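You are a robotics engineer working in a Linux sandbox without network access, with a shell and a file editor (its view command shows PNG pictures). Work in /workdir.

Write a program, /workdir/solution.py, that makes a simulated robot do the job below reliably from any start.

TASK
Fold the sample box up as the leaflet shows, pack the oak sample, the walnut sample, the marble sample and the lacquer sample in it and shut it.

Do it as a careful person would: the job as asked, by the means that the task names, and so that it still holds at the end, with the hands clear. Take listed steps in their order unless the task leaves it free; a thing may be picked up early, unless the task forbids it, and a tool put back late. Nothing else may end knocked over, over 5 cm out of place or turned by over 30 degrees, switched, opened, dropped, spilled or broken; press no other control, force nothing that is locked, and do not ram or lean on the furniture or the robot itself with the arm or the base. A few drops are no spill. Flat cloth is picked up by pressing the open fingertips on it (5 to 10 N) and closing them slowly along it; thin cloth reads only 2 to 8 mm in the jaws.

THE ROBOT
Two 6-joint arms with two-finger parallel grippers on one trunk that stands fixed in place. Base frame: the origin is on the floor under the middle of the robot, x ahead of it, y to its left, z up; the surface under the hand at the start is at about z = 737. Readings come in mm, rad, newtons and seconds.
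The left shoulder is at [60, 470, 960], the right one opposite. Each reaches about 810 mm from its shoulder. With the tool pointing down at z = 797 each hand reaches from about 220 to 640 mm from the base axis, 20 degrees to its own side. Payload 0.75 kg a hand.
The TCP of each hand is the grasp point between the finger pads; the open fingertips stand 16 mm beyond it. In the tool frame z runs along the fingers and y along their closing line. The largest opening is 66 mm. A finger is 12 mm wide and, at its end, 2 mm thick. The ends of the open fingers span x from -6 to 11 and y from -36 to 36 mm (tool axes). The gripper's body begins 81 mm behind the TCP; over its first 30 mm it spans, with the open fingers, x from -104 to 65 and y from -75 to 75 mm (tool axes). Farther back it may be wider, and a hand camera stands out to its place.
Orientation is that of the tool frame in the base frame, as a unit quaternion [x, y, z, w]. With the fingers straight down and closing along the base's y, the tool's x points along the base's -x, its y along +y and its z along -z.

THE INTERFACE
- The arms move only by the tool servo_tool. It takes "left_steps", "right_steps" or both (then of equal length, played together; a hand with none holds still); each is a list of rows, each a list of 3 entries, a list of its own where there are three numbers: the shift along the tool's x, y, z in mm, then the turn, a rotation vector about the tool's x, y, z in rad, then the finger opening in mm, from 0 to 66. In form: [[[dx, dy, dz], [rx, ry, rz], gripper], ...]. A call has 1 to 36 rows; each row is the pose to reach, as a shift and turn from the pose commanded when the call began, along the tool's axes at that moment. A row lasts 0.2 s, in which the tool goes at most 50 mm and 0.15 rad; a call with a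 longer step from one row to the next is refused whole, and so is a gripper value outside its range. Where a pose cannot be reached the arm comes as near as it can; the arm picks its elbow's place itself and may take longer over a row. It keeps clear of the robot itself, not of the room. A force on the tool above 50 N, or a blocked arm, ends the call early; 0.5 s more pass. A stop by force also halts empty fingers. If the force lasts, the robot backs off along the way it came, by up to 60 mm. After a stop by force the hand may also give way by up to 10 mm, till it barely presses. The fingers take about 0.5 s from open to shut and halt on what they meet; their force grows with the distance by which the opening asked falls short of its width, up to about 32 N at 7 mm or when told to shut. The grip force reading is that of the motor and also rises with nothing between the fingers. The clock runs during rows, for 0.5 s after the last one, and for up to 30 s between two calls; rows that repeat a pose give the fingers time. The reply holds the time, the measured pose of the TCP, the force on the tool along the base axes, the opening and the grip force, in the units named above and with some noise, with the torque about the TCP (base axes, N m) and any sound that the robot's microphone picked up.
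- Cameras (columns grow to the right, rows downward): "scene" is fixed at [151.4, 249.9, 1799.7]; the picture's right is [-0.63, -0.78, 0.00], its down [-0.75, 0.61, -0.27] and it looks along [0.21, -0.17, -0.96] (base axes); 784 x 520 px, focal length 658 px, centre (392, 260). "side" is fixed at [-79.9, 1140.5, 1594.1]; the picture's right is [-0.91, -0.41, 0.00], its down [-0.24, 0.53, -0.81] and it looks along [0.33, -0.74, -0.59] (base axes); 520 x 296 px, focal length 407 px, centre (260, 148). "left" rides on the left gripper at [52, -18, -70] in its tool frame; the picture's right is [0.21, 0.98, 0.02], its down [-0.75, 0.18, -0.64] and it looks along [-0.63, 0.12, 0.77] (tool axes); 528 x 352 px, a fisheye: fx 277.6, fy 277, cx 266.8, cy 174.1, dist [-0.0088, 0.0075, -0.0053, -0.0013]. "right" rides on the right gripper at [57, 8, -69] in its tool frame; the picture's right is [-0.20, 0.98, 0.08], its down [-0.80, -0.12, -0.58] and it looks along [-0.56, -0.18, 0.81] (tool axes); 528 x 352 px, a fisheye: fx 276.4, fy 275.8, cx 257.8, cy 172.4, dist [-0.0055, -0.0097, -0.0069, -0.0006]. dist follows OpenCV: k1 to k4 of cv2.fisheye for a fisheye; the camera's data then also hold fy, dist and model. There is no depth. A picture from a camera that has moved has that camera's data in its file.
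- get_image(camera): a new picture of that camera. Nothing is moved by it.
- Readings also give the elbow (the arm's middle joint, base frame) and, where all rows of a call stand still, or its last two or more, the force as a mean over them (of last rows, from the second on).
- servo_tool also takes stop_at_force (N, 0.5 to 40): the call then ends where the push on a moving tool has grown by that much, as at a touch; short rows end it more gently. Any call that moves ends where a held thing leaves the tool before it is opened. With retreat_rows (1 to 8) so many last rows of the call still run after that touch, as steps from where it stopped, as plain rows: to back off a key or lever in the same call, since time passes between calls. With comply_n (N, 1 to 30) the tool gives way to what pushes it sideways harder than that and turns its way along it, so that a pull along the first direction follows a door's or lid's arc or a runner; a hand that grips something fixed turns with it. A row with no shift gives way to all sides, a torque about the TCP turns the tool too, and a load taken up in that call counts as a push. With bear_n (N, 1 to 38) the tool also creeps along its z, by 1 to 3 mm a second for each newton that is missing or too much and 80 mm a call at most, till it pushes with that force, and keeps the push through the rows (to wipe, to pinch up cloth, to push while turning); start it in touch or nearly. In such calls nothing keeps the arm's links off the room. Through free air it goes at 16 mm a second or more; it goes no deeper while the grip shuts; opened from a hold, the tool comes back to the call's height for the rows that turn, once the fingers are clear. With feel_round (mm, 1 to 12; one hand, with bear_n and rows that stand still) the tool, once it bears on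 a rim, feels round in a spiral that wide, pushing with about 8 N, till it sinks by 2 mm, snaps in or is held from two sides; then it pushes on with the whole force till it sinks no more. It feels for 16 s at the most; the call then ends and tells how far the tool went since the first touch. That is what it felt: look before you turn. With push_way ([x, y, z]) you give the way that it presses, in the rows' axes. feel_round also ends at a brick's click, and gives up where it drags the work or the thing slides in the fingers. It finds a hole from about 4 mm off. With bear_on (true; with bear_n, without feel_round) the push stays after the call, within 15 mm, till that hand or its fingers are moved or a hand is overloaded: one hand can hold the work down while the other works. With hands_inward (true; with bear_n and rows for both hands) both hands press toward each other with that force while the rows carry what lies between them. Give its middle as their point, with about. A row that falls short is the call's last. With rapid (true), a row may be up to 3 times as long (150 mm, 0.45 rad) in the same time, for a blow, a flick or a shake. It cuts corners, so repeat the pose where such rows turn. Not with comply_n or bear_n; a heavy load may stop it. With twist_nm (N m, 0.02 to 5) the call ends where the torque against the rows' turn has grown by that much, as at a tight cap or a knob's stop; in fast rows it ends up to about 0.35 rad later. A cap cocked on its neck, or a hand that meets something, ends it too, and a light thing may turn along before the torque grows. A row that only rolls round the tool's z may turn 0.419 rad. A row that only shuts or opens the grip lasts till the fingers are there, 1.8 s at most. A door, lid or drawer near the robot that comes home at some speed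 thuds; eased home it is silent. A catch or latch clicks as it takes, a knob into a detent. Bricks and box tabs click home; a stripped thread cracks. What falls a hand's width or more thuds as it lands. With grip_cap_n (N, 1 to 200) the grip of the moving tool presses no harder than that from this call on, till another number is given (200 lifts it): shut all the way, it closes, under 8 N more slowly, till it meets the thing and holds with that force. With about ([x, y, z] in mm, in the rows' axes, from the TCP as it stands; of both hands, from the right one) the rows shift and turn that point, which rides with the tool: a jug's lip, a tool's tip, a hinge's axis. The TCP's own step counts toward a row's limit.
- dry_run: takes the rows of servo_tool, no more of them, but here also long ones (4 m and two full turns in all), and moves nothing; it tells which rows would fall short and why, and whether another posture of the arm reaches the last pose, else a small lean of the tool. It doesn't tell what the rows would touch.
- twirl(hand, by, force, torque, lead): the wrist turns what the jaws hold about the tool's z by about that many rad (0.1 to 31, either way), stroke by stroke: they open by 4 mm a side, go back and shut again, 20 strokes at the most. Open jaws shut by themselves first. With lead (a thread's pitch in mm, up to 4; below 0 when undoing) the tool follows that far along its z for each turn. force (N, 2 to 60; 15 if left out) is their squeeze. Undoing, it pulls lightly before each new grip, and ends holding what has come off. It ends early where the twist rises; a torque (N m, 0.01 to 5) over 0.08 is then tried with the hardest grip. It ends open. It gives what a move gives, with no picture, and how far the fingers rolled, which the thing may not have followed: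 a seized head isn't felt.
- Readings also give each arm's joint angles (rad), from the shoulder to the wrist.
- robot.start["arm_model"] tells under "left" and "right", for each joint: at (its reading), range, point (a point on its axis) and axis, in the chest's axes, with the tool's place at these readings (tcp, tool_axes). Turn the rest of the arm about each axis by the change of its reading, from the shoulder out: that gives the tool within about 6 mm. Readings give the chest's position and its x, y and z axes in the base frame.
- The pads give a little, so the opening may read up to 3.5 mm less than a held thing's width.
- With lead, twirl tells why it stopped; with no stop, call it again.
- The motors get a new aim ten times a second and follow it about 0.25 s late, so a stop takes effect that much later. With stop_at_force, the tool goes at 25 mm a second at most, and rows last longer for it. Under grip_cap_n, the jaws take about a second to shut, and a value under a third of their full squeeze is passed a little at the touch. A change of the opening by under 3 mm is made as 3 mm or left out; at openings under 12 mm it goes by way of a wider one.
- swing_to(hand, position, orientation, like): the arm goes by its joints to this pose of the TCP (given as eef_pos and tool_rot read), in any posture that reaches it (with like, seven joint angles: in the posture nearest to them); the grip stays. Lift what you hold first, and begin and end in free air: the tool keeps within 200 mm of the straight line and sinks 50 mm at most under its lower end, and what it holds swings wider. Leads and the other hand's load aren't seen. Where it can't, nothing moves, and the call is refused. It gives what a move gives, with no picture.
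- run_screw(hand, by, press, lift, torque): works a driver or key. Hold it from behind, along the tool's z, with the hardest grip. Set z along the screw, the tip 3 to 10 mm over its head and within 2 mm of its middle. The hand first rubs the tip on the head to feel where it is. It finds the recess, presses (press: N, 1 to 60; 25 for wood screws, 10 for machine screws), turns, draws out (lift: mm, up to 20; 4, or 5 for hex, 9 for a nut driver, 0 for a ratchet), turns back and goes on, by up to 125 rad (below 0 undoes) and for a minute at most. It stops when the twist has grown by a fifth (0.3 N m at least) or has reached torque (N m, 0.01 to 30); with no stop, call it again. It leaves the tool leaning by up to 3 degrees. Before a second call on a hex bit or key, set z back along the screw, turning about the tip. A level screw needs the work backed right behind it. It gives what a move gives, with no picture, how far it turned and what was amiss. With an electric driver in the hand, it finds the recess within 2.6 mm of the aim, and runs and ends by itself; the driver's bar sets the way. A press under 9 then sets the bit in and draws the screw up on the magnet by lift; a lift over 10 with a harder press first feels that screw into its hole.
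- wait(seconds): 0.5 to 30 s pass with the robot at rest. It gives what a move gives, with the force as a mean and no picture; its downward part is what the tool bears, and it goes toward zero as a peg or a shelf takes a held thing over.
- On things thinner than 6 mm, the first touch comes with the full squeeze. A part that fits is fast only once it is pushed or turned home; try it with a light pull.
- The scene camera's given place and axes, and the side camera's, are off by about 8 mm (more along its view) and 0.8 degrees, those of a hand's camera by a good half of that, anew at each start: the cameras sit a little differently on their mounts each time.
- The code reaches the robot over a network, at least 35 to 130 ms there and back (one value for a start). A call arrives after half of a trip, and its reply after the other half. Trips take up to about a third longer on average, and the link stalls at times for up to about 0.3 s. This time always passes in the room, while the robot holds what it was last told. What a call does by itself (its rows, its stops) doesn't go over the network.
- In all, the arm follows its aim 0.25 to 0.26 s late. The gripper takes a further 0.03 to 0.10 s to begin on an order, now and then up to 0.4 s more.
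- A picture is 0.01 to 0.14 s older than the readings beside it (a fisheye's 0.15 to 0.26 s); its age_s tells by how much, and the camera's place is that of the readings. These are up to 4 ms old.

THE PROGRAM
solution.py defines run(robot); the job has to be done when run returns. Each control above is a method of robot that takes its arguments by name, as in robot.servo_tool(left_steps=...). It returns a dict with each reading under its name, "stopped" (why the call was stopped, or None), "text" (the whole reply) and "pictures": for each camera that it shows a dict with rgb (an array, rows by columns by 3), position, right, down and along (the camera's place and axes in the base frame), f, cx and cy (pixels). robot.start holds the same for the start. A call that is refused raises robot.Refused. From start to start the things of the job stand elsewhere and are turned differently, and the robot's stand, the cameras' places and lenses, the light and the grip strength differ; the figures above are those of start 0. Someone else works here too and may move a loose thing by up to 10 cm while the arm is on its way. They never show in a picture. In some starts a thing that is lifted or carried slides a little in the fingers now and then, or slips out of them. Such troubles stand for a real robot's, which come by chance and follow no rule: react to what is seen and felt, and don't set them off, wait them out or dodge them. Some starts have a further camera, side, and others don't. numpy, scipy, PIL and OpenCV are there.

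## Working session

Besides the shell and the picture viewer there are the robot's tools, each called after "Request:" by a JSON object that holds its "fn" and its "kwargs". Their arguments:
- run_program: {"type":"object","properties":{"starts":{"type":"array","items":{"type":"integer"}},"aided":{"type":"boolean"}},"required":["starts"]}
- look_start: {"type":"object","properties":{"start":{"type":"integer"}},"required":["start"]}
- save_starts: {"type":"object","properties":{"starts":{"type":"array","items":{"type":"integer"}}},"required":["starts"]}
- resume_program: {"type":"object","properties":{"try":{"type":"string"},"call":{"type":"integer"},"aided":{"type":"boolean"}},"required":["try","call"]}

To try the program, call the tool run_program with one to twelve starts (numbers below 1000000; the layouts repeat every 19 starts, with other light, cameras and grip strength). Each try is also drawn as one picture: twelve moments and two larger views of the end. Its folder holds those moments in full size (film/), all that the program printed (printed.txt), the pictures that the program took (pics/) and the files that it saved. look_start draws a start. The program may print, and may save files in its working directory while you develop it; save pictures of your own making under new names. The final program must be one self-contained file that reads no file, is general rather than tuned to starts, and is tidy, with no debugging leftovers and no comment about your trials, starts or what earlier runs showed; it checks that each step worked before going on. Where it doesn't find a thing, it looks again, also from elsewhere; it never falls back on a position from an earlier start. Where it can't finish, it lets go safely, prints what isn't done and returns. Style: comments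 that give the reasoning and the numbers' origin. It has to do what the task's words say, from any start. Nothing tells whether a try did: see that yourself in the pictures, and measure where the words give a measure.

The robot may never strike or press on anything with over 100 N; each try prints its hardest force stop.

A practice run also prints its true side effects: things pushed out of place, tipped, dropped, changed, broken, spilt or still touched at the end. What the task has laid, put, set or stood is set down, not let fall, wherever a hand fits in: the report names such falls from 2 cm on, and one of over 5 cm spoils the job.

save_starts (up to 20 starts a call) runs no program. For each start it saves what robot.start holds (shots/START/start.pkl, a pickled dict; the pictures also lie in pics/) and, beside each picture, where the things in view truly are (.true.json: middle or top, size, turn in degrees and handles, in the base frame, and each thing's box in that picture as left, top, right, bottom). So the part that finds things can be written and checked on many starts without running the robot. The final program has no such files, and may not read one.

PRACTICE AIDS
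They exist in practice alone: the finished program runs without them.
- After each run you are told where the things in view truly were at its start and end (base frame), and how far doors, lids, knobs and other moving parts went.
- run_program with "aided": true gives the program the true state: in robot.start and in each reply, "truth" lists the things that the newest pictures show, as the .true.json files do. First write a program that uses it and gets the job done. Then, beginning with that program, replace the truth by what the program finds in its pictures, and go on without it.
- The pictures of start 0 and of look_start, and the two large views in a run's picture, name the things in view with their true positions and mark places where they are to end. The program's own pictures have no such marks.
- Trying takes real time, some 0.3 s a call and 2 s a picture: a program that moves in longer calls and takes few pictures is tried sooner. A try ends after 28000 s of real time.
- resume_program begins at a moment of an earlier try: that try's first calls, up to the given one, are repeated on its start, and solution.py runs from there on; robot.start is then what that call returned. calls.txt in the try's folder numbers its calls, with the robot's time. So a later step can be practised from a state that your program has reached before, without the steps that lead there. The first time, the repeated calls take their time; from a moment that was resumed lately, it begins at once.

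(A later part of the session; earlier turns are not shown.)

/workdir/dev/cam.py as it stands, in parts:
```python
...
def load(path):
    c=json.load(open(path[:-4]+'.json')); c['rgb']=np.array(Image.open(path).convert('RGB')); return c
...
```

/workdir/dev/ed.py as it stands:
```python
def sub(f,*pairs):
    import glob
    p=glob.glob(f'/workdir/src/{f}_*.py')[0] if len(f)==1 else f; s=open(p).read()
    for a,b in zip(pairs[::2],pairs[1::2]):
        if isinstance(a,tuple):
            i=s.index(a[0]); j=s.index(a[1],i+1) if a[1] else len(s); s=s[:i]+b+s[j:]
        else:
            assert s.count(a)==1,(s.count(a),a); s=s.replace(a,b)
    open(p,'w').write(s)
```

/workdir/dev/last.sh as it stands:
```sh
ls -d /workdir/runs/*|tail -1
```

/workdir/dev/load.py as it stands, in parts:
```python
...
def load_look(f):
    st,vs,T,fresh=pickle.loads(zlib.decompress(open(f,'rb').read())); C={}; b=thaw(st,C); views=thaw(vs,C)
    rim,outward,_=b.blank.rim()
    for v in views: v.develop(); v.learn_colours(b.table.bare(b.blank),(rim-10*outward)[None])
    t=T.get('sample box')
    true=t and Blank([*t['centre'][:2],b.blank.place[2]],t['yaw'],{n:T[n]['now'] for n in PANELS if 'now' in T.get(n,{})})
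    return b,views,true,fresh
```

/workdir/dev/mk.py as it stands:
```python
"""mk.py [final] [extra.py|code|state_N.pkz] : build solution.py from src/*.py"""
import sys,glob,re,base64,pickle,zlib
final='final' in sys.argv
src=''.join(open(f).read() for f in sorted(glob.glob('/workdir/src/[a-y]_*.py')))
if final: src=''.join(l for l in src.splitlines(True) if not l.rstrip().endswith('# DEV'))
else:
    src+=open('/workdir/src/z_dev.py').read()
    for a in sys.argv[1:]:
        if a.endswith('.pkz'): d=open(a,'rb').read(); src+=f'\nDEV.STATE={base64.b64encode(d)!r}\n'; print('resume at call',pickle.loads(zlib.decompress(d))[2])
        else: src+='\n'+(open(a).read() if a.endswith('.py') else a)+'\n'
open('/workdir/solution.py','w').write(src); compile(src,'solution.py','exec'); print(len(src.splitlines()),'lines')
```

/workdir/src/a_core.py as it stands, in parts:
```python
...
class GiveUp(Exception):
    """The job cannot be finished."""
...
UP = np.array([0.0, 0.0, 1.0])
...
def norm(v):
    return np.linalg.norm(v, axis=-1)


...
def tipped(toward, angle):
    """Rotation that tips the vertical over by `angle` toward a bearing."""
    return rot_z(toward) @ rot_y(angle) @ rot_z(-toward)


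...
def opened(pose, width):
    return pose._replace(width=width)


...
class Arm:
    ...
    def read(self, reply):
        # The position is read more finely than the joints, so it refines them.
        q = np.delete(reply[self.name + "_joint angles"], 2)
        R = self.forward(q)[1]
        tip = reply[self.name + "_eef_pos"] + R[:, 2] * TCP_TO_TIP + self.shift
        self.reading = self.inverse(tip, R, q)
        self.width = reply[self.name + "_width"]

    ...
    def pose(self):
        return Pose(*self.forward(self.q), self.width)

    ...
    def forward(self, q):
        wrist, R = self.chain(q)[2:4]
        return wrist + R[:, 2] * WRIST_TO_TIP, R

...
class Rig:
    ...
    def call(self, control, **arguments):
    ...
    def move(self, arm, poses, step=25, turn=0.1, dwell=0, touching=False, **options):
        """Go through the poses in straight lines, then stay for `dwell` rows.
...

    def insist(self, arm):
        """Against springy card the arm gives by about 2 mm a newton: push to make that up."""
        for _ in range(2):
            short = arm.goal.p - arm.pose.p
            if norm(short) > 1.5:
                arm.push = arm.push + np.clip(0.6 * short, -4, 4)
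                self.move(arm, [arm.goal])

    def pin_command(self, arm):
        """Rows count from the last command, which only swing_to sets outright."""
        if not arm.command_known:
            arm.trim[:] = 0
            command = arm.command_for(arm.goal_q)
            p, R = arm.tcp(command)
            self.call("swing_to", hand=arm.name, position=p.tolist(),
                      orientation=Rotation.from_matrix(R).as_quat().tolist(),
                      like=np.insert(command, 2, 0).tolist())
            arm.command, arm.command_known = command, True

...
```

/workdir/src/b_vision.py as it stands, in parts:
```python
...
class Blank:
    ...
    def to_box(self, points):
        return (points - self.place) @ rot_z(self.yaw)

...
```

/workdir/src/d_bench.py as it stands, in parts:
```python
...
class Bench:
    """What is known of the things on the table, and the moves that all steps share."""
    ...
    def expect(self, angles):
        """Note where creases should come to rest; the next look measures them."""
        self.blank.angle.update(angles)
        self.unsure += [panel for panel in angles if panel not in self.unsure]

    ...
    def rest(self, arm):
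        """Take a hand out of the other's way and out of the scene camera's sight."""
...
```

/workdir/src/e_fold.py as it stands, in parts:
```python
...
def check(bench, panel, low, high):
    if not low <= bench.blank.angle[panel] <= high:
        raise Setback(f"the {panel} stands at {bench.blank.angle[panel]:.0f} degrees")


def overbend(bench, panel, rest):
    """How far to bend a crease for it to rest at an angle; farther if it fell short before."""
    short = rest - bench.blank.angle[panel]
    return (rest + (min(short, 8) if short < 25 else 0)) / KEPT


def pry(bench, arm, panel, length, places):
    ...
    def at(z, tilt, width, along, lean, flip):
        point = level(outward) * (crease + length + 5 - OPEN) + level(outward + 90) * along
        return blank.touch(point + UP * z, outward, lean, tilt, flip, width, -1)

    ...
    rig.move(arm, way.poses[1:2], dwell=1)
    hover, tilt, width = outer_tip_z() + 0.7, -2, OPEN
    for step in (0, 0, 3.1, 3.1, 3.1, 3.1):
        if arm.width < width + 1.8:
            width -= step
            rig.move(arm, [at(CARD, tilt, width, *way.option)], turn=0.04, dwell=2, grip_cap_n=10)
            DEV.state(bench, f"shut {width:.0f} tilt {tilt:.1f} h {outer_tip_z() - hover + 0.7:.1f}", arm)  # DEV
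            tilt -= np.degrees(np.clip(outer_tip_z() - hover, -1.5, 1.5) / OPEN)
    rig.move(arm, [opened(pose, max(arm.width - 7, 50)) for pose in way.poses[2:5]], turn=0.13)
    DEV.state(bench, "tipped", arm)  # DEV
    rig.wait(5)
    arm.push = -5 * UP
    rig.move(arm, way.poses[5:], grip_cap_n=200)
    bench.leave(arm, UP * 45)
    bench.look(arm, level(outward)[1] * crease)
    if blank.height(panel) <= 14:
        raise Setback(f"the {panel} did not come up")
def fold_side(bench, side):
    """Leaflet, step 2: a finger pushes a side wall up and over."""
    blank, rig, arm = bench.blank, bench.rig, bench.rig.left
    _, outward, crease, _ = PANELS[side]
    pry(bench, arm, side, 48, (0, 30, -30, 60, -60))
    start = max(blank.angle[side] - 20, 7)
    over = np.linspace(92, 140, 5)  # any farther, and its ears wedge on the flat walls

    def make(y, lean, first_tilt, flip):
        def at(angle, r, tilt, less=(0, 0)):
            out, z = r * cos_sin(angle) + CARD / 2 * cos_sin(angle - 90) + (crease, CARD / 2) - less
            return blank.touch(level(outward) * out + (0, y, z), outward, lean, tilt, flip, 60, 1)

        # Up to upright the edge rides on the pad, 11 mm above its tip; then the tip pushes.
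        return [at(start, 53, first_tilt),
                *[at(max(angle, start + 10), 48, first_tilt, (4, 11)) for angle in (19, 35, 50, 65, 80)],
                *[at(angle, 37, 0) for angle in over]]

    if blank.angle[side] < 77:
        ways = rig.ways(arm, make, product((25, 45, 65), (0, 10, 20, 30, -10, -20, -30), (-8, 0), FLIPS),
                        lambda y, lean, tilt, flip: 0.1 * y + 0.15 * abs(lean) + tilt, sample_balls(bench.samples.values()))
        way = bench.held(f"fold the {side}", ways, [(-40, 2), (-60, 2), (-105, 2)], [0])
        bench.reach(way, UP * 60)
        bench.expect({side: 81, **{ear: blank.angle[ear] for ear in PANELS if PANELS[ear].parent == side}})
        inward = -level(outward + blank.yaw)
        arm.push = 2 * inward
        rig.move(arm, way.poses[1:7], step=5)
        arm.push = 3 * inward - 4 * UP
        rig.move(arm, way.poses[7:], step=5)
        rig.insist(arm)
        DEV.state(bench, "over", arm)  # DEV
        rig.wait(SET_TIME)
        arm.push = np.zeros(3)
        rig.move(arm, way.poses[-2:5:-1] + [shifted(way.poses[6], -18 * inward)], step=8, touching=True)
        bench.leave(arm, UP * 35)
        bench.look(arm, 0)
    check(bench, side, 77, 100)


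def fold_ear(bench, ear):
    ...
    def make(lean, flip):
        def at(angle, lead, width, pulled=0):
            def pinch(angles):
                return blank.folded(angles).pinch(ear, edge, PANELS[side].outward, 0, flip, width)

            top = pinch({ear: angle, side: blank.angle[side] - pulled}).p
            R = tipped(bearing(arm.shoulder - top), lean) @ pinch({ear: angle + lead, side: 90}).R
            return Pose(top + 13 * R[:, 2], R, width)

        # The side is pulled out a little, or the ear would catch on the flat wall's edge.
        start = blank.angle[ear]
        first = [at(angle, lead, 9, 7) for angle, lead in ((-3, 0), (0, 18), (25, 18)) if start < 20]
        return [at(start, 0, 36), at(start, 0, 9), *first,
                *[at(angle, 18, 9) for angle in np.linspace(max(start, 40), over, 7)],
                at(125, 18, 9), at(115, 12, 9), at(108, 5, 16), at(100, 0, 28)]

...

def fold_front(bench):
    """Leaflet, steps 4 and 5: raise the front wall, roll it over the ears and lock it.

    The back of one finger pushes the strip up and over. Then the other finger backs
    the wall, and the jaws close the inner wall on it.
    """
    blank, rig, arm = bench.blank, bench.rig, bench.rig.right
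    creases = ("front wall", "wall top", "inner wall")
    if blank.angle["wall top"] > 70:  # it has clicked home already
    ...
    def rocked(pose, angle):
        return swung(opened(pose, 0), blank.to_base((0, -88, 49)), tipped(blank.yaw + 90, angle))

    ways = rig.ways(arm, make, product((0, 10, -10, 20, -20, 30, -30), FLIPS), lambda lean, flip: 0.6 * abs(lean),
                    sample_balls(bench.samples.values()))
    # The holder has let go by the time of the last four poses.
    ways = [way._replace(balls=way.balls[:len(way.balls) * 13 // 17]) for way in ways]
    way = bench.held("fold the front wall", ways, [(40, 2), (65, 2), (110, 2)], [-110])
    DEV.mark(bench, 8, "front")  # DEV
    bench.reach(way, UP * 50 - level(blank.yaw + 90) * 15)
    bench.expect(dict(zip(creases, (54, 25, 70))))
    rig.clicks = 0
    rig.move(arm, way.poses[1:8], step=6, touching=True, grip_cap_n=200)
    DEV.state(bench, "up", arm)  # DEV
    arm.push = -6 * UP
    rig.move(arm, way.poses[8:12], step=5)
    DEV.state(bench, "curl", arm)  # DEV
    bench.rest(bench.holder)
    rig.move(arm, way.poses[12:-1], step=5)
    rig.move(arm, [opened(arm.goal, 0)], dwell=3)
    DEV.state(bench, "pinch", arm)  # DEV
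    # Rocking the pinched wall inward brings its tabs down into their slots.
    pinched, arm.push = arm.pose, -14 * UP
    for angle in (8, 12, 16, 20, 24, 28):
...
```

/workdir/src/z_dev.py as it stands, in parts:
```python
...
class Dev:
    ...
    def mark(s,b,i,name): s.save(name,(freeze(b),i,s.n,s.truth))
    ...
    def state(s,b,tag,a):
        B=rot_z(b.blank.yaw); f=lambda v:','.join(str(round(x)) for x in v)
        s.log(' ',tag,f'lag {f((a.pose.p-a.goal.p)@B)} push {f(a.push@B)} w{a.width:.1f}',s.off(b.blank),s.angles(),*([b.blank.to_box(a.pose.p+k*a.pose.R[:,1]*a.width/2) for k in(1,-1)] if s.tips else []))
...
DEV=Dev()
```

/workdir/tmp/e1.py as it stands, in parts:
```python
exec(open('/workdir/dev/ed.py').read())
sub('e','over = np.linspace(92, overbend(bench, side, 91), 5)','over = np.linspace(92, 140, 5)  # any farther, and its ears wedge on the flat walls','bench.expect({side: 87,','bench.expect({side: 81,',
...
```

```bash
cd /workdir
python3 - <<'E'
exec(open('/workdir/dev/ed.py').read())
sub('e', ('DEV.mark(bench, 8, "front")','DEV.mark(bench, 9, "front")'),('max(arm.width - 7, 50)','max(arm.width - 9, 50)'))
s=open('/workdir/src/e_fold.py').read()
i=s.index('def fold_front'); j=s.index('    arm.push = -6 * UP\n    rig.move(arm, way.poses[8:12]')
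open('/workdir/tmp/head.py','w').write(s[i:j])
E
cat tmp/head.py > tmp/x.py; cat >> tmp/x.py <<'E'
    arm.push = -6 * UP
    for i in range(8,16):
        if i==12: bench.rest(bench.holder)
        rig.move(arm, way.poses[i:i+1], step=5)
        for _ in range(3):
            lag=arm.pose.p[2]-arm.goal.p[2]
            if lag>3 and arm.push[2]>-24:
                arm.push=arm.push-UP*min(lag*0.7,6); rig.move(arm,[arm.goal])
        rig.call('get_image',camera='scene')
        DEV.state(bench,f"c{i} F{np.round(DEV.force['right']).astype(int)}",arm)
    def st(t):
        rig.call('get_image',camera='scene'); DEV.state(bench,f"{t} F{np.round(DEV.force['right']).astype(int)} z{blank.to_box(arm.pose.p)[2]:.1f}",arm)
    rig.move(arm, [opened(arm.goal, 0)], dwell=3, grip_cap_n=12); st('pinch12')
    pinched=opened(arm.pose,0)
    for f in (15,25):
        arm.push=-f*UP; rig.move(arm,[pinched],dwell=2); st(f'down{f}')
    arm.push=-8*UP
    for k in range(3):
        if rig.clicks: break
        rig.move(arm, [rocked(pinched, -6)], turn=0.05, dwell=1, grip_cap_n=8); st('back')
        rig.move(arm, [arm.goal], dwell=3, grip_cap_n=20); st('firm')
        rig.move(arm, [rocked(pinched, 6)], turn=0.05, dwell=1); st('r6')
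        rig.move(arm, [rocked(pinched, 18)], turn=0.05, dwell=1); st('r18')
    raise GiveUp('x')
Bench.let_go=lambda s:None
E
python3 dev/mk.py runs/069_start14/state_9.pkz "DEV.patience=1;DEV.last=9" tmp/x.py
```

```text
resume at call 348Traceback (most recent call last):
  File "<stdin>", line 2, in <module>
  File "<string>", line 6, in sub
ValueError: substring not found
cat: tmp/head.py: No such file or directory
Traceback (most recent call last):
  File "/workdir/dev/mk.py", line 11, in <module>
    open('/workdir/solution.py','w').write(src); compile(src,'solution.py','exec'); print(len(src.splitlines()),'lines')
                                                 ~~~~~~~^^^^^^^^^^^^^^^^^^^^^^^^^^
  File "solution.py", line 2250
    arm.push = -6 * UP
IndentationError: unexpected indent
```

Request:
{"fn": "resume_program", "kwargs": {"try": "069_start14", "call": 348, "aided": true}}

```text
start 14: the program crashed; ended at 792 s after 0 calls; force stops 0; side effects: sample box back is still touched; picture: runs/070_start14/film.png
truly, at the start (base frame, mm): sample box middle [399.0, 244.0, 738.0], turned 7.0 degrees; oak sample middle [419.0, -22.0, 746.0], turned 65.0 degrees; sample box inside top [399.0, 246.0, 740.0], turned 7.0 degrees; walnut sample middle [294.0, -173.0, 746.0], turned -64.0 degrees; marble sample middle [284.0, -68.0, 746.0], turned 9.0 degrees; lacquer sample middle [429.0, -147.0, 746.0], turned 75.0 degrees; sample box front wall middle [413.0, 134.0, 738.0], turned to -0.0 degrees (shut 90.0, open 0.0); sample box wall top middle [417.0, 107.0, 738.0], turned to -0.0 degrees (shut 90.0, open 0.0); sample box left front ear middle [299.0, 118.0, 738.0], turned to -0.0 degrees (shut 90.0, open 0.0); sample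 box inner wall middle [420.0, 80.0, 738.0], turned to 0.0 degrees (shut 90.0, open 0.0); sample box left side middle [285.0, 229.0, 738.0], turned to 0.0 degrees (shut 90.0, open 0.0); sample box right front ear middle [528.0, 147.0, 738.0], turned to -0.0 degrees (shut 90.0, open 0.0); sample box right side middle [514.0, 259.0, 738.0], turned to 0.0 degrees (shut 90.0, open 0.0); sample box back wall middle [385.0, 354.0, 738.0], turned to -0.0 degrees (shut 90.0, open 0.0); sample box left back ear middle [271.0, 339.0, 738.0], turned to 0.0 degrees (shut 90.0, open 0.0); sample box right back ear middle [500.0, 368.0, 738.0], turned to 0.0 degrees (shut 90.0, open 0.0)
truly, at the end (base frame, mm): sample box middle [384.0, -36.0, 738.0], turned -2.0 degrees; oak sample middle [610.0, -298.0, 746.0], turned 108.0 degrees; sample box inside top [384.0, -35.0, 740.0], turned -2.0 degrees; walnut sample middle [289.0, -289.0, 746.0], turned -52.0 degrees; marble sample middle [490.0, -308.0, 746.0], turned -69.0 degrees; lacquer sample middle [548.0, -228.0, 746.0], turned 116.0 degrees; sample box back wall middle [387.0, 74.0, 738.0], turned to -0.0 degrees (shut 90.0, open 0.0); sample box left back ear middle [313.0, 47.0, 769.0], turned to 93.3 degrees (shut 90.0, open 0.0); sample box right back ear middle [458.0, 44.0, 768.0], turned to 92.4 degrees (shut 90.0, open 0.0); sample box lid middle [390.0, 180.0, 738.0], turned to 0.1 degrees (shut 90.0, open 0.0); sample box left side middle [285.0, -34.0, 761.0], turned to 72.2 degrees (shut 90.0, open 0.0); sample box left lid wing middle [285.0, 186.0, 738.0], turned to 0.0 degrees (shut 90.0, open 0.0); sample box right side middle [482.0, -39.0, 762.0], turned to 75.7 degrees (shut 90.0, open 0.0); sample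 box right lid wing middle [496.0, 180.0, 738.0], turned to 0.0 degrees (shut 90.0, open 0.0); sample box right front ear middle [451.0, -123.0, 769.0], turned to 87.1 degrees (shut 90.0, open 0.0); sample box wall top middle [380.0, -174.0, 738.0], turned to -0.0 degrees (shut 90.0, open 0.0)
truly, parts that move: sample box front wall turns from 90 (shut) to 0 (open) degrees: -0 at the start, -0 to -0 on the way, 0 at the end; sample box wall top turns from 90 (shut) to 0 (open) degrees: -0 at the start, -0 to -0 on the way, -0 at the end; sample box left front ear turns from 90 (shut) to 0 (open) degrees: -0 at the start, -0.1 to 147.7 on the way, 88.2 at the end; sample box inner wall turns from 90 (shut) to 0 (open) degrees: 0 at the start, 0 to 0 on the way, -0 at the end; sample box left side turns from 90 (shut) to 0 (open) degrees: 0 at the start, 0 to 128.6 on the way, 72.2 at the end; sample box right front ear turns from 90 (shut) to 0 (open) degrees: -0 at the start, -7.8 to 145.9 on the way, 87.1 at the end; sample box right side turns from 90 (shut) to 0 (open) degrees: 0 at the start, 0 to 138.2 on the way, 75.7 at the end; sample box back wall turns from 90 (shut) to 0 (open) degrees: -0 at the start, -0 to 0.4 on the way, -0 at the end
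Traceback (most recent call last):
  File "solution.py", line 2250
    arm.push = -6 * UP
IndentationError: unexpected indent
```

```bash
cd /workdir && cut -c1-150 $(dev/last.sh)/log.txt | grep -v shut
```

```text
cut: /workdir/runs/070_start14/log.txt: No such file or directory
```

```bash
cd /workdir && cat dev/ed.py; cp tmp/x.py tmp/tail1.py; python3 - <<'E'
exec(open('/workdir/dev/ed.py').read())
sub('e', 'DEV.mark(bench, 8, "front")','DEV.mark(bench, 9, "front")','max(arm.width - 7, 50)','max(arm.width - 9, 50)')
s=open('/workdir/src/e_fold.py').read()
i=s.index('def fold_front'); j=s.index('    arm.push = -6 * UP\n    rig.move(arm, way.poses[8:12]')
open('/workdir/tmp/head.py','w').write(s[i:j])
E
cat tmp/head.py tmp/tail1.py > tmp/x.py; python3 dev/mk.py runs/069_start14/state_9.pkz "DEV.patience=1;DEV.last=9" tmp/x.py
```

```text
def sub(f,*pairs):
    import glob
    p=glob.glob(f'/workdir/src/{f}_*.py')[0] if len(f)==1 else f; s=open(p).read()
    for a,b in zip(pairs[::2],pairs[1::2]):
        if isinstance(a,tuple):
            i=s.index(a[0]); j=s.index(a[1],i+1) if a[1] else len(s); s=s[:i]+b+s[j:]
        else:
            assert s.count(a)==1,(s.count(a),a); s=s.replace(a,b)
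    open(p,'w').write(s)
resume at call 348
2316 lines
```

Request:
{"fn": "resume_program", "kwargs": {"try": "069_start14", "call": 348, "aided": true}}

```text
start 14: the program ran to its end; ended at 893 s after 43 calls; force stops 0; side effects: none; picture: runs/071_start14/film.png
truly, at the start (base frame, mm): sample box middle [399.0, 244.0, 738.0], turned 7.0 degrees; oak sample middle [419.0, -22.0, 746.0], turned 65.0 degrees; sample box inside top [399.0, 246.0, 740.0], turned 7.0 degrees; walnut sample middle [294.0, -173.0, 746.0], turned -64.0 degrees; marble sample middle [284.0, -68.0, 746.0], turned 9.0 degrees; lacquer sample middle [429.0, -147.0, 746.0], turned 75.0 degrees; sample box front wall middle [413.0, 134.0, 738.0], turned to -0.0 degrees (shut 90.0, open 0.0); sample box wall top middle [417.0, 107.0, 738.0], turned to -0.0 degrees (shut 90.0, open 0.0); sample box left front ear middle [299.0, 118.0, 738.0], turned to -0.0 degrees (shut 90.0, open 0.0); sample box inner wall middle [420.0, 80.0, 738.0], turned to 0.0 degrees (shut 90.0, open 0.0); sample box left side middle [285.0, 229.0, 738.0], turned to 0.0 degrees (shut 90.0, open 0.0); sample box right front ear middle [528.0, 147.0, 738.0], turned to -0.0 degrees (shut 90.0, open 0.0); sample box right side middle [514.0, 259.0, 738.0], turned to 0.0 degrees (shut 90.0, open 0.0); sample box back wall middle [385.0, 354.0, 738.0], turned to -0.0 degrees (shut 90.0, open 0.0); sample box left back ear middle [271.0, 339.0, 738.0], turned to 0.0 degrees (shut 90.0, open 0.0); sample box right back ear middle [500.0, 368.0, 738.0], turned to 0.0 degrees (shut 90.0, open 0.0)
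truly, at the end (base frame, mm): sample box middle [388.0, -33.0, 738.0], turned -2.0 degrees; oak sample middle [610.0, -298.0, 746.0], turned 108.0 degrees; sample box inside top [388.0, -32.0, 740.0], turned -2.0 degrees; walnut sample middle [289.0, -289.0, 746.0], turned -52.0 degrees; marble sample middle [490.0, -308.0, 746.0], turned -69.0 degrees; lacquer sample middle [548.0, -228.0, 746.0], turned 116.0 degrees; sample box inner wall middle [385.0, -142.0, 803.0], turned to 60.3 degrees (shut 90.0, open 0.0); sample box wall top middle [385.0, -151.0, 779.0], turned to 5.9 degrees (shut 90.0, open 0.0); sample box right front ear middle [452.0, -120.0, 766.0], turned to 87.0 degrees (shut 90.0, open 0.0); sample box front wall middle [386.0, -135.0, 757.0], turned to 51.9 degrees (shut 90.0, open 0.0); sample box right side middle [483.0, -36.0, 762.0], turned to 82.5 degrees (shut 90.0, open 0.0); sample box left front ear middle [318.0, -116.0, 768.0], turned to 87.3 degrees (shut 90.0, open 0.0); sample box right back ear middle [458.0, 47.0, 765.0], turned to 92.2 degrees (shut 90.0, open 0.0); sample box left side middle [291.0, -31.0, 762.0], turned to 76.6 degrees (shut 90.0, open 0.0); sample box left back ear middle [320.0, 50.0, 768.0], turned to 93.1 degrees (shut 90.0, open 0.0); sample box back wall middle [391.0, 77.0, 738.0], turned to 0.0 degrees (shut 90.0, open 0.0)
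truly, parts that move: sample box front wall turns from 90 (shut) to 0 (open) degrees: -0 at the start, -0.1 to 91.7 on the way, 51.9 at the end; sample box wall top turns from 90 (shut) to 0 (open) degrees: -0 at the start, -0 to 17.1 on the way, 5.9 at the end; sample box left front ear turns from 90 (shut) to 0 (open) degrees: -0 at the start, -0 to 104.9 on the way, 87.3 at the end; sample box inner wall turns from 90 (shut) to 0 (open) degrees: 0 at the start, -0.2 to 109.1 on the way, 60.3 at the end; sample box left side turns from 90 (shut) to 0 (open) degrees: 0 at the start, 0 to 85.9 on the way, 76.6 at the end; sample box right front ear turns from 90 (shut) to 0 (open) degrees: -0 at the start, -0 to 97.4 on the way, 87 at the end; sample box right side turns from 90 (shut) to 0 (open) degrees: 0 at the start, 0 to 82.7 on the way, 82.5 at the end; sample box back wall turns from 90 (shut) to 0 (open) degrees: -0 at the start, -0 to 4 on the way, 0 at the end
Could not fold and lock the front wall: the front wall's tabs did not click home.
```

```bash
cd /workdir && cut -c1-150 $(dev/last.sh)/log.txt | grep -v shut
```

```text
#348 ===== 9 fold and lock the front wall t=0
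#350 plan lift the inner wall right (0, 0, -1) 34 34
#361   tipped lag -1,-1,-1 push 0,0,-18 w53.0 err 1,-2,0,0 WT=17 IW=35
#368   look 0.86 [386. -35.] -2 err 0,-2,0,-1 WT=4 IW=17
#368 held fold the front wall (0, -1) 34 ((40, 2), 0, 15, -1, 66.0) 11 21 False
#376   look 0.87 [387. -35.] -2 err 1,-2,0,0 
#380   up lag 1,0,1 push 0,0,0 w62.5 err 0,-4,0,-1 FW=83 WT=14 IW=33
#381   curl lag 1,8,15 push 0,0,-6 w50.0 err 0,-4,0,-1 FW=87 WT=11 IW=74 LS=75 RFE=92 LFE=99
#385   pinch lag 2,11,28 push 0,0,-6 w19.8 err -1,-4,0,-1 FW=91 WT=3 IW=109 RS=82 LS=86
#391   look 0.78 [390. -34.] -2 err 2,-1,0,0 FW=52(est 46) WT=6(est 32) IW=60(est 39) RS=82(est 77) LS=77 RFE=87 LFE=87
#391 SETBACK the front wall's tabs did not click home
```

```bash
cd /workdir && echo 'STEPS[:]=[(s[0],s[1],globals()[s[2].__name__],*s[3:]) for s in STEPS]' > tmp/re.py; python3 dev/mk.py runs/071_start14/front.pkz "DEV.patience=1;DEV.last=9" tmp/x.py tmp/re.py
```

```text
resume at call 376
2319 lines
```

Request:
{"fn": "resume_program", "kwargs": {"try": "071_start14", "call": 376, "aided": true}}

```text
start 14: the program ran to its end; ended at 919 s after 61 calls; force stops 0; side effects: sample box is still touched; sample box front is still touched; sample box inner is still touched; picture: runs/072_start14/film.png
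truly, at the start (base frame, mm): sample box middle [399.0, 244.0, 738.0], turned 7.0 degrees; oak sample middle [419.0, -22.0, 746.0], turned 65.0 degrees; sample box inside top [399.0, 246.0, 740.0], turned 7.0 degrees; walnut sample middle [294.0, -173.0, 746.0], turned -64.0 degrees; marble sample middle [284.0, -68.0, 746.0], turned 9.0 degrees; lacquer sample middle [429.0, -147.0, 746.0], turned 75.0 degrees; sample box front wall middle [413.0, 134.0, 738.0], turned to -0.0 degrees (shut 90.0, open 0.0); sample box wall top middle [417.0, 107.0, 738.0], turned to -0.0 degrees (shut 90.0, open 0.0); sample box left front ear middle [299.0, 118.0, 738.0], turned to -0.0 degrees (shut 90.0, open 0.0); sample box inner wall middle [420.0, 80.0, 738.0], turned to 0.0 degrees (shut 90.0, open 0.0); sample box left side middle [285.0, 229.0, 738.0], turned to 0.0 degrees (shut 90.0, open 0.0); sample box right front ear middle [528.0, 147.0, 738.0], turned to -0.0 degrees (shut 90.0, open 0.0); sample box right side middle [514.0, 259.0, 738.0], turned to 0.0 degrees (shut 90.0, open 0.0); sample box back wall middle [385.0, 354.0, 738.0], turned to -0.0 degrees (shut 90.0, open 0.0); sample box left back ear middle [271.0, 339.0, 738.0], turned to 0.0 degrees (shut 90.0, open 0.0); sample box right back ear middle [500.0, 368.0, 738.0], turned to 0.0 degrees (shut 90.0, open 0.0)
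truly, at the end (base frame, mm): sample box middle [382.0, -46.0, 740.0], turned -2.0 degrees; oak sample middle [610.0, -298.0, 746.0], turned 108.0 degrees; sample box inside top [382.0, -44.0, 742.0], turned -2.0 degrees; walnut sample middle [289.0, -289.0, 746.0], turned -52.0 degrees; marble sample middle [490.0, -308.0, 746.0], turned -69.0 degrees; lacquer sample middle [548.0, -228.0, 746.0], turned 116.0 degrees; sample box front wall middle [379.0, -131.0, 766.0], turned to 90.6 degrees (shut 90.0, open 0.0); sample box inner wall middle [379.0, -122.0, 771.0], turned to 121.7 degrees (shut 90.0, open 0.0); sample box wall top middle [379.0, -128.0, 793.0], turned to 47.6 degrees (shut 90.0, open 0.0); sample box left front ear middle [316.0, -126.0, 767.0], turned to 90.1 degrees (shut 90.0, open 0.0); sample box right front ear middle [442.0, -130.0, 767.0], turned to 90.1 degrees (shut 90.0, open 0.0); sample box left side middle [289.0, -42.0, 764.0], turned to 87.9 degrees (shut 90.0, open 0.0); sample box right side middle [474.0, -48.0, 764.0], turned to 88.0 degrees (shut 90.0, open 0.0); sample box left back ear middle [319.0, 39.0, 763.0], turned to 92.9 degrees (shut 90.0, open 0.0); sample box right back ear middle [450.0, 35.0, 763.0], turned to 92.1 degrees (shut 90.0, open 0.0); sample box back wall middle [385.0, 65.0, 738.0], turned to 1.4 degrees (shut 90.0, open 0.0)
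truly, parts that move: sample box front wall turns from 90 (shut) to 0 (open) degrees: -0 at the start, -0.1 to 90.6 on the way, 90.6 at the end; sample box wall top turns from 90 (shut) to 0 (open) degrees: -0 at the start, -0 to 48.1 on the way, 47.6 at the end; sample box left front ear turns from 90 (shut) to 0 (open) degrees: -0 at the start, -0 to 99.8 on the way, 90.1 at the end; sample box inner wall turns from 90 (shut) to 0 (open) degrees: 0 at the start, -0.2 to 127.7 on the way, 121.7 at the end; sample box left side turns from 90 (shut) to 0 (open) degrees: 0 at the start, 0 to 87.9 on the way, 87.9 at the end; sample box right front ear turns from 90 (shut) to 0 (open) degrees: -0 at the start, -0 to 92.3 on the way, 90.1 at the end; sample box right side turns from 90 (shut) to 0 (open) degrees: 0 at the start, 0 to 88 on the way, 88 at the end; sample box back wall turns from 90 (shut) to 0 (open) degrees: -0 at the start, -1.5 to 1.9 on the way, 1.4 at the end
Could not fold and lock the front wall: x.
```

```bash
cd /workdir && cut -c1-150 $(dev/last.sh)/log.txt | grep -v shut
```

```text
#376 ===== 9 fold and lock the front wall t=0
#376 held fold the front wall (0, -1) 34 ((40, 2), 0, 15, -1, 66.0) 11 21 True
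#382   up lag 1,0,1 push 0,0,0 w61.5 err 0,-4,0,-1 FW=81 WT=15 IW=35 RS=76 LS=72 RFE=87 LFE=88 RBE=92 LBE=93
#384   c8 F[-5 -6  7] lag 0,-2,-1 push 0,0,-6 w62.0 err 0,-4,0,-1 FW=78 WT=18 IW=59
#389   c9 F[-3  1 14] lag 1,4,2 push 0,0,-16 w63.5 err 0,-4,0,-1 FW=86 WT=14 IW=71 LS=74 RFE=92 LFE=100
#393   c10 F[ 6  9 16] lag 1,3,3 push 0,0,-22 w56.8 err 0,-4,0,0 FW=82 IW=80 RS=78 LS=76 RFE=88 LFE=96
#396   c11 F[ 0  3 15] lag 1,4,9 push 0,0,-28 w49.0 err 0,-4,0,0 WT=12 IW=86 LS=79 RFE=90
#399 !! servo_tool stopped in row 4 (right hand): the held thing left the tool; the commanded pose is now the measured one
#401   c12 F[4 3 9] lag -4,-6,-16 push 0,0,-28 w39.2 err 4,3,0,0 FW=90 WT=20 IW=128 RS=86 LS=86 LFE=90
#403   c13 F[-4 -3 11] lag -6,-8,-16 push 0,0,-28 w30.0 err 4,7,0,0 WT=31
#405   c14 F[-4 -3  8] lag -8,-10,-21 push 0,0,-28 w20.5 err 4,12,0,0 WT=41 IW=124
#407   c15 F[-8 -9 11] lag -8,-7,-18 push 0,0,-28 w19.2 err 4,13,0,0 
#409   pinch12 F[-6 -5 14] z1.9 lag -8,-7,-18 push 0,0,-28 w19.2 err 4,13,0,0 
#411   down15 F[ 6  6 21] z1.8 lag 0,0,0 push 0,0,-15 w19.2 err 4,13,0,0 
#413   down25 F[ 1  2 29] z1.7 lag 0,0,0 push 0,0,-25 w19.2 err 4,13,0,0 
#415   back F[6 5 5] z1.3 lag 0,-5,0 push 0,0,-8 w19.0 err 4,13,0,0 tilt1 
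#417   firm F[6 5 5] z1.2 lag 0,-5,0 push 0,0,-8 w18.5 err 4,12,0,0 tilt1 
#419   r6 F[-6 -6  9] z2.9 lag 0,4,0 push 0,0,-8 w19.5 err 4,13,0,0 
#421   r18 F[-7 -6 13] z10.6 lag 0,11,5 push 0,0,-8 w25.8 err 4,13,0,0 tilt2 
#423   back F[5 1 7] z1.5 lag 1,-7,0 push 0,0,-8 w18.5 err 5,14,0,-1 tilt1 
#425   firm F[ 5  4 -1] z1.6 lag 2,-4,0 push 0,0,-8 w17.2 err 4,11,0,0 tilt2 WT=43
#427   r6 F[-5 -5 10] z2.8 lag 0,3,0 push 0,0,-8 w18.0 err 5,12,0,-1 
#429   r18 F[-4 -1 13] z10.6 lag 1,10,5 push 0,0,-8 w24.2 err 5,12,0,-1 tilt2 
#431   back F[ 7  6 -2] z1.5 lag 1,-6,0 push 0,0,-8 w17.8 err 4,12,0,-1 tilt1 
#433   firm F[ 6  6 -1] z1.6 lag 1,-4,0 push 0,0,-8 w15.0 err 5,10,0,0 tilt1 WT=46
#435   r6 F[-6 -5  8] z2.7 lag 0,4,0 push 0,0,-8 w15.5 err 5,11,0,0 
#437   r18 F[-3  0 11] z9.3 lag 0,10,4 push 0,0,-8 w22.2 err 5,11,0,0 tilt1 
```

```bash
cd /workdir && python3 - <<'E'
exec(open('/workdir/dev/ed.py').read())
sub('a', ('    def insist(self, arm):','    def pin_command'),'''    def insist(self, arm, along=None):
        """Against springy card the arm gives by about 2 mm a newton: push to make that up.

        With `along`, only what is missing in that direction counts.
        """
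        for _ in range(3):
            short = arm.goal.p - arm.pose.p
            if along is not None:
                short = along * (along @ short)
            if norm(short) > 1.2:
                arm.push = arm.push + np.clip(0.7 * short, -4, 4)
                self.move(arm, [arm.goal])

''')
sub('e','over = np.linspace(92, 140, 5)  # any farther, and its ears wedge on the flat walls','over = np.linspace(92, min(overbend(bench, side, 90), 156), 5)',
 '''        rig.move(arm, way.poses[7:], step=5)
        rig.insist(arm)''','''        rig.move(arm, way.poses[7:], step=5)
        rig.insist(arm, tipped(outward + blank.yaw, -over[-1])[:, 2])''',
 'if blank.angle[side] < 77:','if blank.angle[side] < 83:','check(bench, side, 77, 100)','check(bench, side, 83, 100)',
 'bench.expect({side: 81, **{ear: blank.angle[ear] for ear','bench.expect({side: 88, **{ear: -8 for ear',
 '''        def at(angle, lead, width, pulled=0):''','''        def at(angle, lead, width, upmost=90):''',
 'side: blank.angle[side] - pulled}','side: min(blank.angle[side], upmost)}','at(angle, lead, 9, 7) for','at(angle, lead, 9, 79) for')
E
python3 dev/mk.py runs/069_start14/state_2.pkz "DEV.patience=2;DEV.last=9"
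```

```text
resume at call 148
2253 lines
```

Request:
{"fn": "resume_program", "kwargs": {"try": "069_start14", "call": 148, "aided": true}}

```text
start 14: the program ran to its end; ended at 423 s after 64 calls; force stops 2, the hardest at 50 N; side effects: none; picture: runs/073_start14/film.png
truly, at the start (base frame, mm): sample box middle [399.0, 244.0, 738.0], turned 7.0 degrees; oak sample middle [419.0, -22.0, 746.0], turned 65.0 degrees; sample box inside top [399.0, 246.0, 740.0], turned 7.0 degrees; walnut sample middle [294.0, -173.0, 746.0], turned -64.0 degrees; marble sample middle [284.0, -68.0, 746.0], turned 9.0 degrees; lacquer sample middle [429.0, -147.0, 746.0], turned 75.0 degrees; sample box front wall middle [413.0, 134.0, 738.0], turned to -0.0 degrees (shut 90.0, open 0.0); sample box wall top middle [417.0, 107.0, 738.0], turned to -0.0 degrees (shut 90.0, open 0.0); sample box left front ear middle [299.0, 118.0, 738.0], turned to -0.0 degrees (shut 90.0, open 0.0); sample box inner wall middle [420.0, 80.0, 738.0], turned to 0.0 degrees (shut 90.0, open 0.0); sample box left side middle [285.0, 229.0, 738.0], turned to 0.0 degrees (shut 90.0, open 0.0); sample box right front ear middle [528.0, 147.0, 738.0], turned to -0.0 degrees (shut 90.0, open 0.0); sample box right side middle [514.0, 259.0, 738.0], turned to 0.0 degrees (shut 90.0, open 0.0); sample box back wall middle [385.0, 354.0, 738.0], turned to -0.0 degrees (shut 90.0, open 0.0); sample box left back ear middle [271.0, 339.0, 738.0], turned to 0.0 degrees (shut 90.0, open 0.0); sample box right back ear middle [500.0, 368.0, 738.0], turned to 0.0 degrees (shut 90.0, open 0.0)
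truly, at the end (base frame, mm): sample box middle [421.0, 67.0, 738.0], turned -7.0 degrees; oak sample middle [610.0, -298.0, 746.0], turned 108.0 degrees; sample box inside top [421.0, 68.0, 740.0], turned -7.0 degrees; walnut sample middle [289.0, -289.0, 746.0], turned -52.0 degrees; marble sample middle [490.0, -308.0, 746.0], turned -69.0 degrees; lacquer sample middle [548.0, -228.0, 746.0], turned 116.0 degrees; sample box left lid wing middle [343.0, 297.0, 738.0], turned to 0.0 degrees (shut 90.0, open 0.0); sample box left back ear middle [338.0, 188.0, 761.0], turned to 0.0 degrees (shut 90.0, open 0.0); sample box lid flap middle [460.0, 381.0, 738.0], turned to -0.0 degrees (shut 90.0, open 0.0); sample box lid middle [448.0, 281.0, 738.0], turned to 0.0 degrees (shut 90.0, open 0.0); sample box back wall middle [435.0, 176.0, 738.0], turned to -0.0 degrees (shut 90.0, open 0.0); sample box right lid wing middle [553.0, 272.0, 738.0], turned to 0.0 degrees (shut 90.0, open 0.0); sample box left side middle [324.0, 78.0, 761.0], turned to 74.8 degrees (shut 90.0, open 0.0); sample box inner wall middle [401.0, -97.0, 738.0], turned to 0.0 degrees (shut 90.0, open 0.0); sample box wall top middle [404.0, -71.0, 738.0], turned to 0.0 degrees (shut 90.0, open 0.0); sample box left front ear middle [311.0, -33.0, 761.0], turned to 0.0 degrees (shut 90.0, open 0.0)
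truly, parts that move: sample box front wall turns from 90 (shut) to 0 (open) degrees: -0 at the start, -0 to 0.1 on the way, 0.1 at the end; sample box wall top turns from 90 (shut) to 0 (open) degrees: -0 at the start, -0 to -0 on the way, 0 at the end; sample box left front ear turns from 90 (shut) to 0 (open) degrees: -0 at the start, -0 to -0 on the way, 0 at the end; sample box inner wall turns from 90 (shut) to 0 (open) degrees: 0 at the start, 0 to 0 on the way, 0 at the end; sample box left side turns from 90 (shut) to 0 (open) degrees: 0 at the start, 0 to 131 on the way, 74.8 at the end; sample box right front ear turns from 90 (shut) to 0 (open) degrees: -0 at the start, -0 to 0.1 on the way, 0.1 at the end; sample box right side turns from 90 (shut) to 0 (open) degrees: 0 at the start, 0 to 0.1 on the way, 0.1 at the end; sample box back wall turns from 90 (shut) to 0 (open) degrees: -0 at the start, -0.2 to -0 on the way, -0 at the end
Could not fold the left side: the left arm was stopped: stopped in row 12 (left hand): the force on the tool passed its limit at 50 N (the readings are from after the stop); the commanded pose is now the measured one.
```

```bash
cd /workdir && cut -c1-150 $(dev/last.sh)/log.txt | grep -vE "shut|held |plan|goal"
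```

```text
#148 ===== 2 fold the left side t=0
#158   tipped lag 3,1,-2 push 0,0,-18 w48.2 err 0,-2,-1,0 LS=20
#165   look 1.00 [401.  64.] -1 err 1,-2,-1,-1 LS=20(est 24)
#174   look 0.99 [402.  65.] -1 err 1,-1,-1,-1 LS=20(est 23)
#181 !! servo_tool stopped in row 1 (left hand): the force on the tool passed its limit at 50 N (the readings are from after the stop); the commanded 
#181 SETBACK the left arm was stopped: stopped in row 1 (left hand): the force on the tool passed its limit at 50 N (the readings are from after the s
#192   look 0.98 [414.  66.] -4 err 1,-1,-1,0 LS=71
#201   look 0.97 [415.  67.] -4 err 1,-1,-1,0 
#205 !! servo_tool stopped in row 12 (left hand): the force on the tool passed its limit at 50 N (the readings are from after the stop); the commanded
#205 SETBACK the left arm was stopped: stopped in row 12 (left hand): the force on the tool passed its limit at 50 N (the readings are from after the 
```

```bash
cd /workdir && R=$(dev/last.sh); ls $R $R/film | head -40 | tr '\n' ' '; grep -E "held" $R/log.txt; sed -n 178,183p $R/calls.txt | cut -c1-200; cat > tmp/j.py <<'E'
import sys,numpy as np,pickle,zlib
exec(open('/workdir/dev/load.py').read())
E
cat dev/load.py; cat dev/jl.py | head -30
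```

```text
/workdir/runs/073_start14: calls.txt film film.png joints.txt log.txt look_0165.pkz look_0174.pkz look_0192.pkz look_0201.pkz pics printed.txt solution.py state_2.pkz  /workdir/runs/073_start14/film: 00_0s.png 01_19s.png 02_45s.png 03_75s.png 04_100s.png 05_122s.png 06_160s.png 07_194s.png 08_244s.png 09_289s.png 10_362s.png 11_423s.png #165 held fold the left side (25, -20, 0, -1) 27 ((-40, 2), 0, 40, 1, 66.0) 35 25 False
#192 held fold the left side (45, -10, -8, 1) 42 ((-40, 2), 0, 40, -1, 66.0) 28 26 False
178 336.9 s servo_tool
179 339.1 s servo_tool
180 340.3 s servo_tool
181 341.4 s servo_tool
182 342.6 s servo_tool
183 344.3 s servo_tool
import glob,json,pickle,sys,time
for _f in sorted(glob.glob('/workdir/src/*.py')): exec(compile(open(_f).read(),_f,'exec'))
from PIL import Image
np.set_printoptions(precision=2,suppress=True,linewidth=220)
DEV.f=sys.stdout
class Fake:
    Refused=KeyError
    def __init__(s,n):
        s.start=pickle.load(open(f'/workdir/shots/{n}/start.pkl','rb')); s.T={}
        for f in glob.glob(f'/workdir/shots/{n}/pics/*.true.json'):
            for t in json.load(open(f))['things']: s.T[t['name']]=t
def sheet(ims,cols,out='/workdir/tmp/s.png'):
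    ims=list(ims); ims+=[ims[0]*0]*(-len(ims)%cols)
    Image.fromarray(np.vstack([np.hstack(ims[i:i+cols]) for i in range(0,len(ims),cols)])).save(out)
def replay(d):
    rec,T=pickle.load(open(d+'/rec.pkl','rb'))
    class R: start=rec[0]
    rig=Rig(R); V0=[View(p,rig,getattr(rig,k,None)) for k,p in rec[0]['pictures'].items()]; M={v.arm.name:v.on_tool for v in V0 if v.arm}; V=[]
    def home(a): a.reading=a.posture(Pose(vec(290,330*a.side,960),hand_axes(90),66))
    for r in rec[1:]:
        (k,p),=r['pictures'].items(); [home(a) for a in rig.arms]; a=getattr(rig,k,None)
        if a:
            Rt=from_rotvec(to_rotvec(vec(p['right'],p['down'],p['along']).T))@M[k][1].T; a.reading=a.posture(Pose(p['position']-Rt@M[k][0],Rt,66))
        V.append(View(p,rig,a))
    for v in V0: v.learn_colours(WORK_AREA.at_height(737))
    b=Blank([0,0,737],0); search_blank(V0,b)
    for v in V0+V: v.learn_colours(WORK_AREA.at_height(737),b.to_base(np.mgrid[-80:80:10,-170:300:10,3:4].T[0]))
    return rig,V0,V,T,b
def overlay(v,b,e=None):
    im=v.rgb.copy(); im[v.hidden>0]=im[v.hidden>0]//2+[60,0,0]
    for u in v.project(b.rim()[0]): cv2.circle(im,tuple(np.round(np.clip(u,-999,999)).astype(int).tolist()),0,(255,0,255),-1)
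    for u in (e or find_edges(v,b,4)).uv: cv2.circle(im,tuple(np.round(u).astype(int).tolist()),1,(0,255,0),-1)
    return im
def load_look(f):
    st,vs,T,fresh=pickle.loads(zlib.decompress(open(f,'rb').read())); C={}; b=thaw(st,C); views=thaw(vs,C)
    rim,outward,_=b.blank.rim()
    for v in views: v.develop(); v.learn_colours(b.table.bare(b.blank),(rim-10*outward)[None])
    t=T.get('sample box')
    true=t and Blank([*t['centre'][:2],b.blank.place[2]],t['yaw'],{n:T[n]['now'] for n in PANELS if 'now' in T.get(n,{})})
    return b,views,true,fresh
import numpy as np,subprocess,sys
d=np.loadtxt((sys.argv[1] if sys.argv[1:] else subprocess.getoutput('dev/last.sh'))+'/joints.txt')
for s in(1,-1):
    r=d[(d[:,1]==s)&(d[:,2]==1)]; t=abs(r[:,28:34])*1000
    print(s,'trim max',t.max(0).round(),'at',r[t.max(1).argmax(),0],'median',np.median(t,0).round())
```

View /workdir/runs/073_start14/film.png

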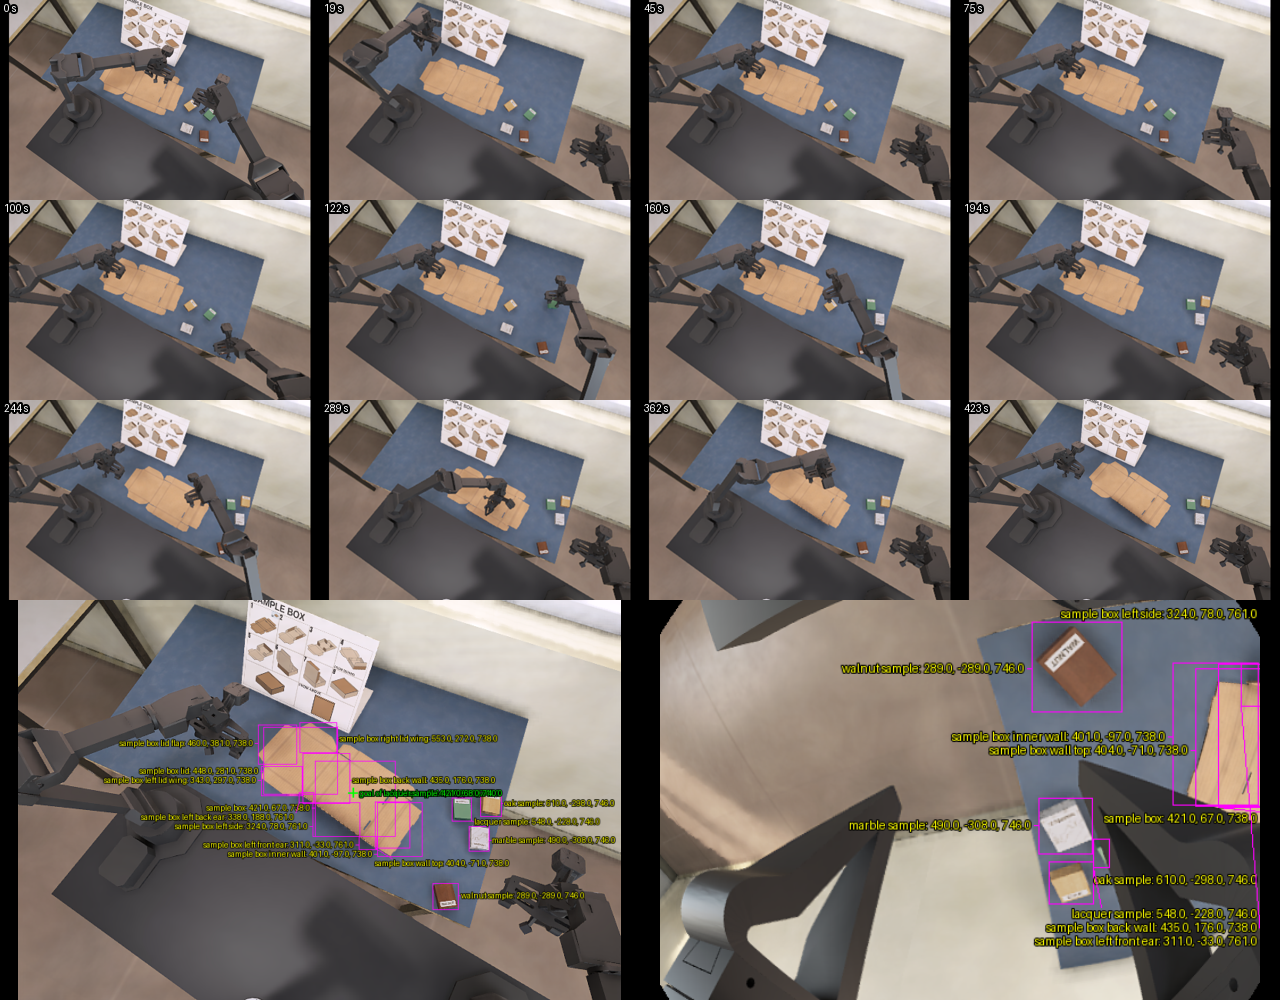

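```bash
cd /workdir && grep -hE " over .*[LR]S=1" runs/0[56]*/log.txt | cut -c1-110; cat > dev/tip.py <<'E'
import subprocess
exec(open('/workdir/dev/load.py').read())
R=sys.argv[3] if sys.argv[3:] else subprocess.getoutput('dev/last.sh'); a0,a1=map(int,sys.argv[1:3])
d=np.loadtxt(R+'/joints.txt')
L=[f for f in sorted(glob.glob(R+'/look_*.pkz'))]; f=([x for x in L if int(x[-8:-4])<=a0] or L[:1])[-1]
b,_,true,_=load_look(f); k=true or b.blank
np.set_printoptions(precision=1)
for r in d[(d[:,0]>=a0)&(d[:,0]<=a1)]:
    a=b.rig.left if r[1]>0 else b.rig.right
    g,q,c=(k.to_box(a.forward(x)[0]) for x in(r[4:10],r[10:16],r[16:22]-r[37:43]))
    print(int(r[0]),a.name[0],'goal',g,'is',q-g,'cmd',c-g,'push',r[34:37])
E
python3 dev/tip.py 176 182; python3 dev/tip.py 202 206
```

```text
#212   over lag 0,2,-0 push -6,-4,-2 w60.8 err 4.3,-3.4,-0.9,-1.7 RS=134
#177   over lag -1,1,-1 push 4,-1,-3 w60.8 err 1.0,0.3,0.3,-0.7 LS=134 LFE=-8
#235   over lag 1,2,-1 push -6,-3,-2 w61.0 err 4.1,-3.0,0.2,-1.8 RS=134 LS=80
#149   over lag -6,-2,5 push 11,2,-10 w62.2 err -9.1,4.7,3.0,2.0 LS=109
#181   over lag 0,-3,8 push 3,4,-12 w61.5 err -4.8,2.9,2.7,1.3 LS=136 LFE=-2 LBE=-2
#221   over lag -1,2,1 push -4,-2,-6 w60.8 err 1.0,-0.3,2.7,-1.0 RS=135 LS=81
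#181   over lag -5,0,7 push 11,0,-12 w63.0 err 1,0,0,0 LS=130
#256   over lag 1,0,3 push 5,1,-12 w60.8 err 2,0,0,0 LS=159 LFE=-68 LBE=-69
#169   over lag -1,0,1 push 3,0,-4 w60.5 err 1,-1,-1,0 LS=135 LFE=-6
#181   over lag -5,0,1 push 10,0,-5 w62.2 err 1,-2,-1,0 LS=128
#223   over lag 1,0,2 push -6,0,-7 w61.5 err 1,-2,-1,-1 RS=137 RFE=-4 RBE=-4
176 l goal [-113.    19.8    8.5] is [-0.1  2.  -1. ] cmd [ -3.3   6.3 -10.7] push [0. 0. 0.]
177 l goal [-113.    19.8    8.5] is [ 0.2 -0.4  0.3] cmd [-0.4 -2.7  6.6] push [0. 0. 0.]
178 l goal [-60.4  19.3  40.5] is [-2.9 -1.1  0.4] cmd [ 2.2  1.  -7. ] push [ 2. -0. -0.]
179 l goal [-28.9  19.   23.3] is [-7.1 -2.4  9.9] cmd [  2.6   2.8 -10.8] push [ 3. -0. -4.]
180 l goal [-28.9  19.   23.3] is [-6.4 -2.   9.7] cmd [  6.4   5.8 -13. ] push [ 7.  -0.1 -8. ]
182 l goal [-34.3  17.2  35.1] is [-3.1 -0.3 -0.7] cmd [ 2.1 -2.1  9.6] push [0. 0. 0.]
202 l goal [-94.4  38.3 107.6] is [-0.2  1.5 -0.7] cmd [ -2.3   4.6 -11. ] push [0. 0. 0.]
203 l goal [-94.4  38.3  47.6] is [-0.7 -0.4  0.1] cmd [ -4.9   3.3 -10.5] push [0. 0. 0.]
204 l goal [-60.5  38.2  39.5] is [ 0.1  0.8 -2. ] cmd [ 2.4  2.1 -7.3] push [ 2.  -0.1 -0. ]
206 l goal [-33.3  38.3  30.9] is [-2.8  0.1 -0.9] cmd [ 2.3 -2.1  9.8] push [0. 0. 0.]
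```

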